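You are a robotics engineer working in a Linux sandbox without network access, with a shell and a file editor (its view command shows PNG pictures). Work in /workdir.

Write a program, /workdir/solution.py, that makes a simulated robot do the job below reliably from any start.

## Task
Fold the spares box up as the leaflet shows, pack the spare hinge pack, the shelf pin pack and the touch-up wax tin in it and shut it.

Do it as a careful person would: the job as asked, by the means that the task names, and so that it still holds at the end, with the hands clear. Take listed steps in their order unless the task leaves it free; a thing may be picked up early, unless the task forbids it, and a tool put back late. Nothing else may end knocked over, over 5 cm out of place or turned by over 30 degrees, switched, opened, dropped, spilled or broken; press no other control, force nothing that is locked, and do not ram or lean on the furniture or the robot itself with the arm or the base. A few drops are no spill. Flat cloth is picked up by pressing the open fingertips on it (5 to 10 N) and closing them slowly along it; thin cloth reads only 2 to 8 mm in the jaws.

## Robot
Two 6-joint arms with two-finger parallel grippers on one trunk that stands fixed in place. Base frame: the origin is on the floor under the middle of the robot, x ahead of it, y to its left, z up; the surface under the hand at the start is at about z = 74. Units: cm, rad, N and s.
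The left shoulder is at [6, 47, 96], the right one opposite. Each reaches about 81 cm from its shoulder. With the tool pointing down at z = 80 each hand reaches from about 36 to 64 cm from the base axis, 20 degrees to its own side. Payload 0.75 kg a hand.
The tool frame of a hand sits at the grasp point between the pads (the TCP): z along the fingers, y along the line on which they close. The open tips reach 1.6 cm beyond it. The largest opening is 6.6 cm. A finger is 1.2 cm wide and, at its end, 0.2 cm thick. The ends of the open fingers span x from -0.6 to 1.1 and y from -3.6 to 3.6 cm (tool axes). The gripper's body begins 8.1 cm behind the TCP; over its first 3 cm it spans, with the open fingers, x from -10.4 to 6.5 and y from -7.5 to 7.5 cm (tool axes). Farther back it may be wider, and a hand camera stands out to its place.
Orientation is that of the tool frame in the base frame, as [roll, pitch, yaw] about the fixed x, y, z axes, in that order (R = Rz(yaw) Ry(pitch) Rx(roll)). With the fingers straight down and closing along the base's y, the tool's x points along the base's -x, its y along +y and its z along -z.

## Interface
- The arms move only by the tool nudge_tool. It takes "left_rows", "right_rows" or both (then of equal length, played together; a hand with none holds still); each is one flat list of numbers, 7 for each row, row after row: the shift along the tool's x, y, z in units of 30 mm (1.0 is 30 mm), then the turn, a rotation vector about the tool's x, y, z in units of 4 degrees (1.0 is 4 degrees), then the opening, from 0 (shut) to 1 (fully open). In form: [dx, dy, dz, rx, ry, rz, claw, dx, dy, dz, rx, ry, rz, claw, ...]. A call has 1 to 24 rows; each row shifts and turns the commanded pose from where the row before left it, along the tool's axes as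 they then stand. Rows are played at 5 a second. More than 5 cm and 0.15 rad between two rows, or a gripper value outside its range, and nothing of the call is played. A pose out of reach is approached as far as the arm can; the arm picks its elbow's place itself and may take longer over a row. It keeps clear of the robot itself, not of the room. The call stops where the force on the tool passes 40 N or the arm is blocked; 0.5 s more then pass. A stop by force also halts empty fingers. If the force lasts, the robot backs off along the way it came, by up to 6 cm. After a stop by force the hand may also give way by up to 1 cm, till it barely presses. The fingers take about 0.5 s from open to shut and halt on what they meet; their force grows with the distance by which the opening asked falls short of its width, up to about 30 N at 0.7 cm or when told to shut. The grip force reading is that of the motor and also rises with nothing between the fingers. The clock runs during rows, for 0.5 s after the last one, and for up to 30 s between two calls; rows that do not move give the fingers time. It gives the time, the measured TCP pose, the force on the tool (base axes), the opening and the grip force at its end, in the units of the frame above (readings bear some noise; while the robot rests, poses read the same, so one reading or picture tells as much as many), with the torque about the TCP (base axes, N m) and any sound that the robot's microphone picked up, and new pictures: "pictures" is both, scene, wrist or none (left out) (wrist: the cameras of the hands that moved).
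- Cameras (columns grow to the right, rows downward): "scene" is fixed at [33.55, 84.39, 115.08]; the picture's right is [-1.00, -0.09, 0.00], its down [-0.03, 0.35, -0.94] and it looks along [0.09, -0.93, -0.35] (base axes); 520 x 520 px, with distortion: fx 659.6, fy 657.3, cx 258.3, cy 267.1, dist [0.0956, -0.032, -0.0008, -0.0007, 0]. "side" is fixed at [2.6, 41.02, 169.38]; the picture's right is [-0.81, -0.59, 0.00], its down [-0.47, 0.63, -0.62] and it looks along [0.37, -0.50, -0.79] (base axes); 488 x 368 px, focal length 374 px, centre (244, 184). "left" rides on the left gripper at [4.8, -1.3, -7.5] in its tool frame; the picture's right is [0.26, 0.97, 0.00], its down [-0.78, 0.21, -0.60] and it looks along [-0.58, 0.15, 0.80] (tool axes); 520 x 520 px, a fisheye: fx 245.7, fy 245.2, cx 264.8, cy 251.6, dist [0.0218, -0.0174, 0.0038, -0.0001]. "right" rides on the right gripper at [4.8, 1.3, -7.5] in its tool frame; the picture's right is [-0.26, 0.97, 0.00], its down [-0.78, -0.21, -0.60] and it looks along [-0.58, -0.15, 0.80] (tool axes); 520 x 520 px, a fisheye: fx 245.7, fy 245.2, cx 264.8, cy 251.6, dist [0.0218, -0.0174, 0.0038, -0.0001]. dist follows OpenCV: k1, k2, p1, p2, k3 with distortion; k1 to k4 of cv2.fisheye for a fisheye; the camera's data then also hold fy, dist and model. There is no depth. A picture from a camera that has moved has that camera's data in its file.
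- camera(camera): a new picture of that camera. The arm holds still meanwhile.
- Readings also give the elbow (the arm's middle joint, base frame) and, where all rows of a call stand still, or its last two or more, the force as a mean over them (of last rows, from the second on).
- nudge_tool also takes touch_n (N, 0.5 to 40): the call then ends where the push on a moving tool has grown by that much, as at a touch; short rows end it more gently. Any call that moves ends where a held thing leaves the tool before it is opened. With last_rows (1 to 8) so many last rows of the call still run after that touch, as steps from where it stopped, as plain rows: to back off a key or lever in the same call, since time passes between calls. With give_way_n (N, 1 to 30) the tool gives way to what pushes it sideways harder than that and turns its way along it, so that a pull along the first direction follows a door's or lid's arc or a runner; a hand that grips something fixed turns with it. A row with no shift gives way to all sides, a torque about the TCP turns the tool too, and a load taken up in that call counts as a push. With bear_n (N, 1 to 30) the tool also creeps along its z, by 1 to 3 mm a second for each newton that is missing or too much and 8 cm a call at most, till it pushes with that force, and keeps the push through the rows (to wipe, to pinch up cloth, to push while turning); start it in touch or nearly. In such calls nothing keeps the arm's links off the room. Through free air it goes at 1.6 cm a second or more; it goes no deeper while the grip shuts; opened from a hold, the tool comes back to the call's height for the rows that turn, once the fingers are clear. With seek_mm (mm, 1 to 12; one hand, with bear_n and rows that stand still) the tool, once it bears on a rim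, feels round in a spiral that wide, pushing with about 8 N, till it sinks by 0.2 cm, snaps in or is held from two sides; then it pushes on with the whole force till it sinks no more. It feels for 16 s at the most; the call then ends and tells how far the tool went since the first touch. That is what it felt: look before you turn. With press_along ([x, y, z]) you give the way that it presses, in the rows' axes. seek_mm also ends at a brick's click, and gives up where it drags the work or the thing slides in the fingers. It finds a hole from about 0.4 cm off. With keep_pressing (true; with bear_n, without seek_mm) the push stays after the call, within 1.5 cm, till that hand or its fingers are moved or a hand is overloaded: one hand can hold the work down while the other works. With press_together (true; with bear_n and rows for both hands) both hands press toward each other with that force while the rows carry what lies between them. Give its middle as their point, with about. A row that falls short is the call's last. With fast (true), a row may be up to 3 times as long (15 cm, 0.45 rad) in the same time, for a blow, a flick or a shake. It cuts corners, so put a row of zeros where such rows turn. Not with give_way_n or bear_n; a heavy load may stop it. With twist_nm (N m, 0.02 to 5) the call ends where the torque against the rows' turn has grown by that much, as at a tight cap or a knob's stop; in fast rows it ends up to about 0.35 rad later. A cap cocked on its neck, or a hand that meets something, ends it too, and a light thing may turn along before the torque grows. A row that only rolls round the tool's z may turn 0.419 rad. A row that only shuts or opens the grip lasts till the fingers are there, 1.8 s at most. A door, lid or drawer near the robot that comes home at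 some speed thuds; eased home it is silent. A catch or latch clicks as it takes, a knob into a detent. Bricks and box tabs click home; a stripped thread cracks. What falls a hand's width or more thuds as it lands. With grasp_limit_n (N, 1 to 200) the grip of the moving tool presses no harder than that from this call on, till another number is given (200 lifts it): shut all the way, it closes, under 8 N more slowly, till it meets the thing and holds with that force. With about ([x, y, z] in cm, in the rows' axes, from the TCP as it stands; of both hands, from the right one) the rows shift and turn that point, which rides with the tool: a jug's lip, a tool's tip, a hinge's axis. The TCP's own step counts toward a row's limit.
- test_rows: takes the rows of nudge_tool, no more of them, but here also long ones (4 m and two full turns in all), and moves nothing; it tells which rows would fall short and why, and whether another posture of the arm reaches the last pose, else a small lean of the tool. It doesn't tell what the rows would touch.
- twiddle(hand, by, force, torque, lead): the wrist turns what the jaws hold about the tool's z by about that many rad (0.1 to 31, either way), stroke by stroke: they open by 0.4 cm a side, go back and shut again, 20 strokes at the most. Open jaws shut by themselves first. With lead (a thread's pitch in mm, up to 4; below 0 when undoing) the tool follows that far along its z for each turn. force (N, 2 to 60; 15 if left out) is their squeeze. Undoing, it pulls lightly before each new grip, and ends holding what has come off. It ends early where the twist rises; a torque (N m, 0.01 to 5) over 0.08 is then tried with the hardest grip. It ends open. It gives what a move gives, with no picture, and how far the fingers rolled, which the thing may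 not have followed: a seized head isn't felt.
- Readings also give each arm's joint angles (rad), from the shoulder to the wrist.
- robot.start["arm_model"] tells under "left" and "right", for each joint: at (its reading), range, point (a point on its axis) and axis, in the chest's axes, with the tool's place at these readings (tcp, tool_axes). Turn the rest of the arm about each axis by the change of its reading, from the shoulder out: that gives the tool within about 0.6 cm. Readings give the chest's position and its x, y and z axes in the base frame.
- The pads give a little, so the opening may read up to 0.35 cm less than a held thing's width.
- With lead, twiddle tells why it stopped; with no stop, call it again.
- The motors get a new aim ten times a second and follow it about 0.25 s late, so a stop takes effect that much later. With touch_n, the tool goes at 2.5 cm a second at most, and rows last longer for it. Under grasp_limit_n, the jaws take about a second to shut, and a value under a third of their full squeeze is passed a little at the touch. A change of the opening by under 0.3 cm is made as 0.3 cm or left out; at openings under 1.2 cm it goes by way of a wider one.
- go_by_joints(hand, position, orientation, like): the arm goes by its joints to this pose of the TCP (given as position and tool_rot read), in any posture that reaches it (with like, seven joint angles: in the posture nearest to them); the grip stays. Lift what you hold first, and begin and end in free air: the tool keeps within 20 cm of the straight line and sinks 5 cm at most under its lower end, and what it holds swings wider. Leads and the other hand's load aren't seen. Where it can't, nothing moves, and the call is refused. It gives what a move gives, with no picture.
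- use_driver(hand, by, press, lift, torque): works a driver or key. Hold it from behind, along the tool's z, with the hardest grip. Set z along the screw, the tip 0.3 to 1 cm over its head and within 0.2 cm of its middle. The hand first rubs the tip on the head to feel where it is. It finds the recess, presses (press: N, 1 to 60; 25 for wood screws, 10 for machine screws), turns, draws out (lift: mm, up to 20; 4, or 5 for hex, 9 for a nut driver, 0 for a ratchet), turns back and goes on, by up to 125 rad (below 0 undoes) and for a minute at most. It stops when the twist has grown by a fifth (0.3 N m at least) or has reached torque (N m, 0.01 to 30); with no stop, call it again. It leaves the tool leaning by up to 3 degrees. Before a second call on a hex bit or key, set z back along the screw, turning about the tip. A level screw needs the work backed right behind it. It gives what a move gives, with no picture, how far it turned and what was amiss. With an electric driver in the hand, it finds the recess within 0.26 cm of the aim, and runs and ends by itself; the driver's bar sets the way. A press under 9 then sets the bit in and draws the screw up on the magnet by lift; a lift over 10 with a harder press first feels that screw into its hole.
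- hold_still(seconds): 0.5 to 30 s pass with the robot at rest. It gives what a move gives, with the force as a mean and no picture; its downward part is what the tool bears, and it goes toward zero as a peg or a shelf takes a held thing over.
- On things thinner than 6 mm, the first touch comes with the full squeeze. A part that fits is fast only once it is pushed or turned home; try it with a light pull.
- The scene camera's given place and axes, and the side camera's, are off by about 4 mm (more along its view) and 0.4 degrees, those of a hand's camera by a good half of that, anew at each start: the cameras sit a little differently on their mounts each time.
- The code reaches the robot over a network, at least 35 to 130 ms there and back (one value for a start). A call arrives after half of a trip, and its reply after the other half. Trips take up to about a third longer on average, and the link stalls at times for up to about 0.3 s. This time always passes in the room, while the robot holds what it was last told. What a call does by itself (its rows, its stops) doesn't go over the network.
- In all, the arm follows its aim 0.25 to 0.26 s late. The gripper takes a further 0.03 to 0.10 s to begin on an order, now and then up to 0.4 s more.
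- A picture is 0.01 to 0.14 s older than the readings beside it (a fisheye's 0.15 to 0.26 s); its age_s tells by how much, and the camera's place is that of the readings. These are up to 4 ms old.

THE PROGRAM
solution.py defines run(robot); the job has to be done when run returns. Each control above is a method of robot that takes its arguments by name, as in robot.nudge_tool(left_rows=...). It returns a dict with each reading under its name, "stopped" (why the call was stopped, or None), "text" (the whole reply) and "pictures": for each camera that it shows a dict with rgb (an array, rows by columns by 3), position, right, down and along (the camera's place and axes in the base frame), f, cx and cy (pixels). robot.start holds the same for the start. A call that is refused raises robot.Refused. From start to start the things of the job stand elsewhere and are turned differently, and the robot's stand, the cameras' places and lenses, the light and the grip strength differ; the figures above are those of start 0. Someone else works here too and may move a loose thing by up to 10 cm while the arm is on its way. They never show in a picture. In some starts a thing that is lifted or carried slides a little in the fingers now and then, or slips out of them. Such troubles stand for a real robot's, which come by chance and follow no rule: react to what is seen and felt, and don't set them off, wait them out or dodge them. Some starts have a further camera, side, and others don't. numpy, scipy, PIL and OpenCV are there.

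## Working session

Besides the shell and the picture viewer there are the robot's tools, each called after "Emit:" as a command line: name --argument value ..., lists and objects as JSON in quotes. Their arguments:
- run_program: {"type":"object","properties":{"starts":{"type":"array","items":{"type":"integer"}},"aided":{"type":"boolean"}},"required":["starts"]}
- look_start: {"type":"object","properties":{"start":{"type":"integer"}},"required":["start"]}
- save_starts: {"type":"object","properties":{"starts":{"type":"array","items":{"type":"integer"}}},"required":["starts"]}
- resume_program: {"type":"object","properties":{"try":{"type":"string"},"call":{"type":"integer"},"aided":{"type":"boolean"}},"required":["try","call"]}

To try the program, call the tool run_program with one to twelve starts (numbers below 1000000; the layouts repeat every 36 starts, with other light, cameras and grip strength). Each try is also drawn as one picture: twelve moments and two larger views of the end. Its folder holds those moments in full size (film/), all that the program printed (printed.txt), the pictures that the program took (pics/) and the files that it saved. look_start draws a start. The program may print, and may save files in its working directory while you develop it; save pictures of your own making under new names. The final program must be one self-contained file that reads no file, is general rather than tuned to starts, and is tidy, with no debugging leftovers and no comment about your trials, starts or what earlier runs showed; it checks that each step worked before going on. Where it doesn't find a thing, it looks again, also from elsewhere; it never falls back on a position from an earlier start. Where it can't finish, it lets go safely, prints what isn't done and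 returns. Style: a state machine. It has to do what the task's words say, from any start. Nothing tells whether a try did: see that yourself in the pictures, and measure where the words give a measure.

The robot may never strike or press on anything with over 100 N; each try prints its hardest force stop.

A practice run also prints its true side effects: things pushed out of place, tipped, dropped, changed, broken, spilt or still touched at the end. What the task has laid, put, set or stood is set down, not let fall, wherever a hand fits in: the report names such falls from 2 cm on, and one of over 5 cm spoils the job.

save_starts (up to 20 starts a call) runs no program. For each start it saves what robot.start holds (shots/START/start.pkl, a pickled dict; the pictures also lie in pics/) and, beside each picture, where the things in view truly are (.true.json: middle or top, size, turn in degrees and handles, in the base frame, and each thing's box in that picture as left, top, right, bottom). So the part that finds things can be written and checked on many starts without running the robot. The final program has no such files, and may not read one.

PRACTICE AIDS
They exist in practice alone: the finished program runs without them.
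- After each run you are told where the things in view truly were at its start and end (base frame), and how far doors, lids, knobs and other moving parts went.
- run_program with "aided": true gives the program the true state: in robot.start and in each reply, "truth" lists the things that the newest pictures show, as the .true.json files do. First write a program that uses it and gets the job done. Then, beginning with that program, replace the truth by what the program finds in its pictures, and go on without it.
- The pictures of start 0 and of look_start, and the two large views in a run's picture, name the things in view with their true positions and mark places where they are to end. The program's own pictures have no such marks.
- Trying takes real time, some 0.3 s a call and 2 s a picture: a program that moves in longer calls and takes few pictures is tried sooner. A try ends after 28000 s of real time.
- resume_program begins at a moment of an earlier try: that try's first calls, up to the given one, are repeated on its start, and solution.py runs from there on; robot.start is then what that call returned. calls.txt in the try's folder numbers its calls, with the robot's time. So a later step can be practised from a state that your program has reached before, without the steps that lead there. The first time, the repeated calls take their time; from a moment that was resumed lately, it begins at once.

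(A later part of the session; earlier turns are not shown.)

```bash
cd /workdir; ls; wc -l src/*.py dev/*.py
```

```text
dev
old
pics
runs
shots
solution.py
src
start0
tools
v
   331 src/a_arm.py
   174 src/b_box.py
   333 src/c_sight.py
   154 src/d_room.py
   299 src/e_moves.py
   424 src/f_bench.py
   328 src/g_job.py
     9 dev/base.py
    60 dev/bot.py
   119 dev/bot2.py
    60 dev/drv.py
    20 dev/dry.py
    89 dev/job1.py
   317 dev/job2.py
    32 dev/kin.py
    31 dev/prim.py
    11 dev/show.py
    46 dev/vis0.py
  2837 total
```

```bash
cd /workdir; cat src/a_arm.py src/b_box.py
```

```text
import copy
import re
from collections import namedtuple
from contextlib import contextmanager

import cv2
import numpy as np
from scipy.ndimage import map_coordinates, maximum_filter1d
from scipy.optimize import least_squares
from scipy.spatial import cKDTree
from scipy.spatial.transform import Rotation

X, Y, Z = np.eye(3)


class Fault(Exception):
    """A step has not gone as planned."""


def unit(v):
    return np.asarray(v, float) / np.linalg.norm(v)


def cos(degrees):
    return np.cos(np.radians(degrees))


def sin(degrees):
    return np.sin(np.radians(degrees))


def turn(vector):
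    """The rotation matrix of a rotation vector (rad)."""
    return cv2.Rodrigues(np.asarray(vector, float))[0]


def spin(axis, degrees):
    return turn(np.radians(degrees) * np.asarray(axis))


def turn_of(matrix):
    return Rotation.from_matrix(matrix).as_rotvec()


def span(first, last, step):
    """Even steps of at most `step` after `first`, up to and with `last`."""
    count = max(1, int(np.ceil(abs(last - first) / step)))
    return np.linspace(first, last, count + 1)[1:]


# ---------------------------------------------------------------------------------- arms

TIP = 1.6           # from the TCP to the fingertips
OPEN = 6.6          # widest opening
JOINTS = [0, 1, 3, 4, 5, 6]
SOFTNESS = np.array([.003, .002, .003, .008, .008, .01])    # rad per N m
STICTION = np.array([.002, .014, .008, .003, .003, .005])   # rad by which a joint trails

# p: the point between the fingertips, R: the tool's axes, w: the opening
Pose = namedtuple("Pose", "p R w")


def axes(fingers, camera):
    """Tool axes from the way the fingers point and the side that the camera is on."""
    z = unit(fingers)
    x = unit(camera - z * (z @ camera))
    return np.column_stack([x, np.cross(z, x), z])


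def between(start, end, t):
    return Pose(start.p + t * (end.p - start.p), start.R @ turn(t * turn_of(start.R.T @ end.R)),
                start.w + t * (end.w - start.w))


def strides(start, end, step, angle):
    """How many rows of at most `step` cm and `angle` degrees lie between two poses."""
    twist = np.degrees(np.linalg.norm(turn_of(start.R.T @ end.R)))
    return max(1, int(np.ceil(max(np.linalg.norm(end.p - start.p) / step, twist / angle) - 1e-6)))


def glide(start, poses, step=2.5, angle=6.):
    """Straight legs through the poses."""
    rows = []
    for end in poses:
        count = strides(start, end, step, angle)
        rows += [between(start, end, (k + 1) / count) for k in range(count)]
        start = end
    return rows


class Arm:
    """Kinematics of one arm, and the commands that make up for its sag and friction."""

    def __init__(self, name, reading):
        model = reading["arm_model"][name]
        points = np.array(model["point"])[JOINTS] + reading["chest position"]
        hinges = np.array(model["axis"])[JOINTS]
        up = np.sign(hinges[0, 2])
        self.name = name
        self.signs = np.array([up, 1, 1, up, 1, up])
        self.limits = np.array(model["range"])[JOINTS]
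        self.shoulder = points[1]
        tcp = np.array(model["tcp"]) + reading["chest position"]
        self.upper = np.linalg.norm(points[2] - points[1])
        self.fore = np.linalg.norm(points[4] - points[2])
        self.hand = np.linalg.norm(tcp - points[4]) + TIP
        rise = points[2] - points[1]
        self.crank = np.arctan2(rise @ np.cross(hinges[1], Z), rise[2]) - model["at"][1]
        self.offset = np.zeros(6)       # true joint angles less those that are read
        self.stand = np.zeros(3)        # how far the arm truly stands from where it is said to
        self.heading = np.zeros(6)      # the way each joint last moved
        self.load = np.zeros(3)         # the force that the hand is to exert
        self.borne = np.zeros(3)        # the force that it has been exerting
        self.trim = np.zeros(3)         # added to the aim where the hand has been found to lag
        self.read(reading)
        self.command = self.reported
        self.aim = self.pose
        self.meant = self.angles        # the joint angles last aimed at

    def read(self, reading):
        self.angles = np.array(reading[self.name + "_joint angles"])[JOINTS] * self.signs
        self.width = reading[self.name + "_grip_width"]
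        self.squeeze = reading[self.name + "_grip_force"]
        R = Rotation.from_euler("xyz", reading[self.name + "_tool_rot"]).as_matrix()
        self.reported = Pose(reading[self.name + "_position"] + TIP * R[:, 2], R, self.width)

    @property
    def pose(self):
        """Where the hand truly is."""
        return Pose(*self.forward(self.angles + self.offset)[:2], self.width)

    def forward(self, q):
        """Fingertip point, tool axes, and a point and the axis of every joint."""
        frames = [np.eye(3)]
        for axis, angle in zip((Z, Y, Y, Z, Y, Z), q):
            frames.append(frames[-1] @ turn(axis * angle))
        shoulder = self.shoulder + self.stand
        elbow = shoulder + frames[2] @ turn(Y * self.crank)[:, 2] * self.upper
        wrist = elbow + frames[3][:, 2] * self.fore
        points = np.array([shoulder, shoulder, elbow, wrist, wrist, wrist])
        hinges = np.array([f[:, k] for f, k in zip(frames, (2, 1, 1, 2, 1, 2))])
        return wrist + frames[6][:, 2] * self.hand, frames[6], points, hinges

    def inverse(self, pose):
        """Joint angles for a pose, elbow up, or None where it is out of reach."""
        x, y, z = pose.p - self.hand * pose.R[:, 2] - self.shoulder - self.stand
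        reach = np.sqrt(x * x + y * y + z * z)
        if not 20 < reach < self.upper + self.fore - .3:
            return None
        slant = np.arctan2(np.hypot(x, y), z)
        excess = (self.upper ** 2 - self.fore ** 2) / reach
        upper = slant - np.arccos((reach + excess) / (2 * self.upper)) - self.crank
        fore = slant + np.arccos((reach - excess) / (2 * self.fore))
        waist = np.arctan2(y, x)
        R = (turn(Z * waist) @ turn(Y * fore)).T @ pose.R
        q = np.array([waist, upper, fore - upper, np.arctan2(R[1, 2], R[0, 2]),
                      np.arccos(np.clip(R[2, 2], -1, 1)), np.arctan2(R[2, 1], -R[2, 0])])
        read = (q - self.offset) * self.signs
        inside = (read > self.limits[:, 0] + .02) & (read < self.limits[:, 1] - .02)
        return q if inside.all() else None

    def solve(self, pose):
        q = self.inverse(pose)
        if q is None:
            raise Fault(f"the {self.name} hand can't reach {np.round(pose.p, 1)}")
        return q

    def sag(self, q, force):
        """How far the joints give under the arm's weight and a force that the hand exerts."""
        tip, R, points, hinges = self.forward(q)
        elbow, wrist = points[2], points[3]
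        weights = ((1, .8, self.shoulder + .7 * (elbow - self.shoulder)),
                   (2, .32, elbow + (wrist - elbow) / 3),
                   (3, .41, wrist + (elbow - wrist) / 6),
                   (4, .12, wrist + 5 * R[:, 2]),
                   (5, .7, tip - 14.1 * R[:, 2] - R[:, 0]))
        moment = np.cross(tip - points, -force)
        for last, mass, centre in weights:
            moment[:last + 1] += np.cross(centre - points[:last + 1], -9.81 * mass * Z)
        return SOFTNESS * (moment * hinges).sum(1) / 100

    def commands(self, path):
        """For each pose of the path, the command that brings the hand there."""
        angles = [self.solve(pose._replace(p=pose.p + self.trim)) for pose in path]
        result = []
        for k, (pose, q) in enumerate(zip(path, angles)):
            self.heading = np.clip(self.heading + (q - self.meant) / .002, -1, 1)
            self.meant = q
            force = self.borne + (self.load - self.borne) * min(1, (k + 1) / 3)
            asked = q - self.offset - self.sag(q, force) + STICTION * self.heading
            tip, R = self.forward(asked)[:2]
            result.append(Pose(tip - self.stand, R, pose.w))
        self.borne = self.load
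        return result

    def rows(self, commands):
        """The commands as the flat list that nudge_tool takes."""
        numbers, last = [], self.command
        for pose in commands:
            shift = (pose.p - TIP * pose.R[:, 2]) - (last.p - TIP * last.R[:, 2])
            numbers += [*(last.R.T @ shift / 3), *(np.degrees(turn_of(last.R.T @ pose.R)) / 4),
                        np.clip(pose.w / OPEN, 0, 1)]
            last = pose
        return [float(n) for n in numbers]

    def sweep(self, start, end):
        """A straight path on which the joints turn evenly."""
        first, last = self.inverse(start), self.solve(end)
        if first is None:
            first = self.angles + self.offset
        count = max(np.abs(last - first).max() / .08, np.linalg.norm(end.p - start.p) / 2.6, 1)
        path = []
        for t in span(0, 1, 1 / count):
            tip, R = self.forward(first + t * (last - first))[:2]
            pose = Pose(start.p + t * (end.p - start.p), R, start.w + t * (end.w - start.w))
            path.append(pose._replace(p=tip) if self.inverse(pose) is None else pose)
        return path


class Hand(Arm):
    """An arm on the rig, with the simple motions that the steps are made of."""

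    def __init__(self, rig, name):
        super().__init__(name, rig.robot.start)
        self.rig = rig

    def play(self, path, **options):
        self.rig.play({self: path}, **options)

    def go(self, *poses, step=2.5, angle=6., **options):
        self.play(glide(self.aim, poses, step, angle), **options)

    def shift(self, by, **options):
        self.go(self.aim._replace(p=self.aim.p + by), **options)

    def grip(self, width, **options):
        self.play([self.aim._replace(w=width)], **options)

    def bear(self, force):
        """Makes the hand exert this force where it is."""
        self.load = force
        self.play([self.aim] * 3, rest=0)

    def relax(self):
        self.load = self.trim = np.zeros(3)

    def settle(self, ways, within=.12):
        """Trims the aim till the hand is where it is meant to be, along the given ways."""
        ways = np.atleast_2d(ways)
        for _ in range(3):
            lag = ways @ (self.aim.p - self.pose.p)
            if np.linalg.norm(lag) < within:
                return
            self.trim = self.trim + np.clip(lag, -.8, .8) @ ways
            self.play([self.aim])

    def wait(self, seconds):
        if seconds:
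            self.rig.take(self.rig.robot.hold_still(seconds=seconds))


class Ghost(Hand):
    """Stands in for a hand to find out through which poses a move would take it."""

    def __init__(self):
        self.poses, self.aim, self.width = [], None, 5.

    def play(self, path, **options):
        self.poses += path
        self.aim = path[-1]

    def go(self, *poses, **options):
        self.play(list(poses))

    def settle(self, ways, within=0):
        pass

    def wait(self, seconds):
        pass


class Rig:
    """Plays paths on the robot and keeps the arms' readings."""

    def __init__(self, robot):
        self.robot = robot
        self.hands = [Hand(self, name) for name in ("left", "right")]
        self.clicks = 0

    def take(self, reply):
        for hand in self.hands:
            hand.read(reply)
        self.clicks += "".join(re.findall("heard:.*", reply["text"])).count("click")

    def play(self, paths, rest=1, carrying=False, **options):
        """Plays a path for each of one or both arms, then `rest` rows at their ends.

        Card that slides out of the jaws ends a call; unless `carrying`, the paths then go on.
        """
        length = max(map(len, paths.values())) + rest
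        keys = {arm: [arm.aim] + path + path[-1:] * (length - len(path))
                for arm, path in paths.items()}
        counts = [max(strides(*key[k:k + 2], 3, 6.7) for key in keys.values())
                  for k in range(length)]
        paths = {arm: [between(*key[k:k + 2], (i + 1) / count) for k, count in enumerate(counts)
                       for i in range(count)] for arm, key in keys.items()}
        for arm, path in paths.items():
            for pose in path:
                arm.solve(pose)
        commands = {arm: arm.commands(path) for arm, path in paths.items()}
        first = 0
        while first < sum(counts):
            end = min(first + 24, sum(counts))
            rows = {arm.name + "_rows": arm.rows(commands[arm][first:end]) for arm in paths}
            reply = self.robot.nudge_tool(**rows, **options)
            for arm in paths:
                arm.command, arm.aim = commands[arm][end - 1], paths[arm][end - 1]
            self.take(reply)
            trouble = reply["stopped"] or "out of reach" in reply["text"] and "a hand fell short"
            if trouble:
                slid = re.search(r"row (\d+).*left the tool", trouble)
                for arm in paths:
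                    arm.command = arm.reported._replace(w=arm.aim.w)
                if slid and not carrying:
                    end = first + int(slid[1]) - 1
                else:
                    for arm in paths:
                        arm.aim = arm.pose._replace(w=arm.aim.w)
                        arm.load = arm.borne = arm.trim = np.zeros(3)
                    raise Fault(trouble)
            first = end


# ---------------------------------------------------------------------------------- the box

TABLE = 74.         # height of the table
CARD = .28          # thickness of the card


def mirrored(half):
    return half + [(-u, v) for u, v in reversed(half)]


def blank():
    """Each panel of the flat blank: its parent, a point on its crease, its way out, its outline.

    u runs across the blank, away from the robot, and v along it, towards the lid.
    """
    panels = {
        "base": (None, (0, 0), (0, 0), mirrored([(9.65, -8.65), (9.65, 8.65)])),
        "front wall": ("base", (0, -8.65), (0, -1), mirrored([(9.8, -8.65), (9.8, -13.98)])),
        "wall top": ("front wall", (0, -13.98), (0, -1), mirrored([(9.34, -13.98), (9.34, -14.65)])),
        "inner wall": ("wall top", (0, -14.65), (0, -1), mirrored(
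            [(9.34, -14.65), (9.34, -19.6), (7.1, -19.6), (6.9, -19.9), (3.75, -19.9), (3.55, -19.6)])),
        "back wall": ("base", (0, 8.65), (0, 1), mirrored([(9.65, 8.65), (9.65, 13.95)])),
        "lid": ("back wall", (0, 13.95), (0, 1), mirrored([(9.2, 13.95), (9.2, 30.27)])),
        "flap": ("lid", (0, 30.27), (0, 1), mirrored([(8.83, 30.27), (7.66, 34.7)])),
    }
    side = np.array([(9.65, -8.32), (14.98, -8.32), (14.98, 8.32), (9.65, 8.32)])
    ear = np.array([(9.95, 8.32), (14.8, 8.32), (14.8, 12.3), (13.85, 14.3), (9.95, 14.3)])
    wing = np.array([(9.2, 14.6), (10, 14.75), (11, 15.4), (12, 16.5), (13, 18.2), (13.7, 19.7),
                     (13.7, 27.75), (9.2, 29.7)])
    for way, u in (("near", -1), ("far", 1)):
        panels[way + " side"] = "base", (9.65 * u, 0), (u, 0), side * (u, 1)
        panels[way + " wing"] = "lid", (9.2 * u, 23.5), (u, 0), wing * (u, 1)
        for end, v in (("front", -1), ("back", 1)):
            panels[f"{way} {end} ear"] = way + " side", (9.65 * u, 8.32 * v), (0, v), ear * (u, v)
    return {name: Panel(parent, np.array([*crease, CARD / 2]), np.array([*out, 0.]),
                        np.array(outline, float))
            for name, (parent, crease, out, outline) in panels.items()}


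Panel = namedtuple("Panel", "parent crease out outline")
PANELS = blank()
NAMES = list(PANELS)
CREASES = NAMES[1:]


def lineage(name):
    return [name] + lineage(PANELS[name].parent) if name else []


# MOVES[i, k]: whether panel k goes along when panel i is folded
MOVES = np.array([[folded in lineage(name) for name in NAMES] for folded in NAMES])


class Shape:
    """Which panel lies where on the flat blank, and points along the panels' edges."""

    def __init__(self):
        self.labels = np.full((1201, 801), -1, np.int16)
        for k, panel in enumerate(PANELS.values()):
            corners = np.rint((panel.outline + (20, 22)) * 20).astype(np.int32)
            cv2.fillPoly(self.labels, [corners], k)
        rim = []
        for k, panel in enumerate(PANELS.values()):
            for a, b in zip(panel.outline, np.roll(panel.outline, -1, 0)):
                count = int(np.linalg.norm(b - a) / .55)
                out = unit([b[1] - a[1], a[0] - b[0]])
                out *= np.sign(out @ (a - panel.outline.mean(0)))
                rim += [(k, *(a + (b - a) * (i + .5) / count), *out) for i in range(count)]
        rim = np.array(rim)
        self.panel = rim[:, 0].astype(int)
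        self.points = np.column_stack([rim[:, 1:3], np.full(len(rim), CARD / 2)])
        self.outs = np.column_stack([rim[:, 3:], np.zeros(len(rim))])
        self.cut = self.label(self.points + .15 * self.outs) < 0
        grid = np.array([(u, v, CARD) for u in np.arange(-14, 15, 2) for v in np.arange(-19, 35, 2)])
        self.faces = grid[self.label(grid) >= 0]

    def label(self, points):
        column = np.clip(np.rint((points[..., 0] + 20) * 20), 0, 800).astype(int)
        row = np.clip(np.rint((points[..., 1] + 22) * 20), 0, 1200).astype(int)
        return self.labels[row, column]


SHAPE = Shape()


class Box:
    """The box at one moment: its place and the angles of its creases (degrees).

    `flip` is 1 with the lid to the robot's left and -1 with it to the right; as the blank is
    symmetric, its axes are then mirrored and every step works unchanged with the other hand.
    """

    def __init__(self, place, angles, flip):
        self.place, self.flip = np.array(place, float), flip
        self.angles = dict(zip(CREASES, angles))
        self.origin = np.array([place[0], place[1], TABLE])
        self.R = spin(Z, place[2]) * [1, flip, 1]
        frames = {}
        for name, panel in PANELS.items():
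            R, p = frames.get(panel.parent, (np.eye(3), np.zeros(3)))
            fold = spin(np.cross(panel.out, Z), self.angles.get(name, 0))
            frames[name] = R @ fold, p + R @ (panel.crease - fold @ panel.crease)
        self.turns = np.array([self.R @ R for R, _ in frames.values()])
        self.shifts = np.array([self.origin + self.R @ p for _, p in frames.values()])

    def __getitem__(self, name):
        return self.angles[name]

    def moved(self, place):
        return Box(place, self.angles.values(), self.flip)

    def bent(self, angles):
        return Box(self.place, {**self.angles, **angles}.values(), self.flip)

    def at(self, u, v, z=0.):
        return self.origin + self.R @ [u, v, z]

    def way(self, u, v, z=0.):
        return self.R @ [u, v, z]

    def local(self, points):
        return (points - self.origin) @ self.R

    def hand(self, u, v, z, camera, lean=0., w=0.):
        """A hand with its fingers down, leaning away from its camera's side by `lean`."""
        side = self.way(*camera)
        return Pose(self.at(u, v, z), axes(side * sin(lean) - Z * cos(lean), side), w)

    def folded(self, points):
        """Where points of the flat blank now are."""
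        panel = SHAPE.label(points)
        return np.einsum("nij,nj->ni", self.turns[panel], points) + self.shifts[panel]

    def cloud(self):
        """Points all over the card."""
        return np.vstack([self.rim()[0][::2], self.folded(SHAPE.faces)])

    def rim(self):
        """Where the edge points now are, their ways out of their panels, and the panels' normals."""
        turns = self.turns[SHAPE.panel]
        return (np.einsum("nij,nj->ni", turns, SHAPE.points) + self.shifts[SHAPE.panel],
                np.einsum("nij,nj->ni", turns, SHAPE.outs), turns[:, :, 2])

    def hits(self, eye, points):
        """For each panel and point, how far before the point the eye's ray meets that panel."""
        start = np.einsum("kji,kj->ki", self.turns, eye - self.shifts)
        rays = (points - eye) @ self.turns
        t = (CARD / 2 - start[:, 2:]) / (rays[..., 2] + 1e-9)
        met = SHAPE.label(start[:, None] + t[..., None] * rays) == np.arange(len(NAMES))[:, None]
        return np.where(met & (t > 0), (1 - t) * np.linalg.norm(points - eye, axis=1), -np.inf)


class Section:
    """A crease seen end on: x runs out of the box and z up, from the table under the crease."""

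    def __init__(self, box, name, camera, along=0.):
        panel = PANELS[name]
        self.out, self.camera = box.way(*panel.out), box.way(*camera)
        self.origin = box.at(*panel.crease[:2]) + along * self.camera
        line = panel.crease + along * np.array([*camera, 0]) + np.outer(span(0, 17, .05), panel.out)
        self.length = .05 * (SHAPE.label(line) == NAMES.index(name)).sum()

    def way(self, angle):
        return self.out * cos(angle) + Z * sin(angle)

    def at(self, x, z):
        return self.origin + self.out * x + Z * z

    def hand(self, p, roll, w=0., finger=0):
        """A hand rolled inwards about the crease, with the middle (0), the inner (-1) or the
        outer (1) fingertip at p."""
        return Pose(p - finger * self.way(roll) * w / 2, axes(-self.way(roll + 90), self.camera), w)
```

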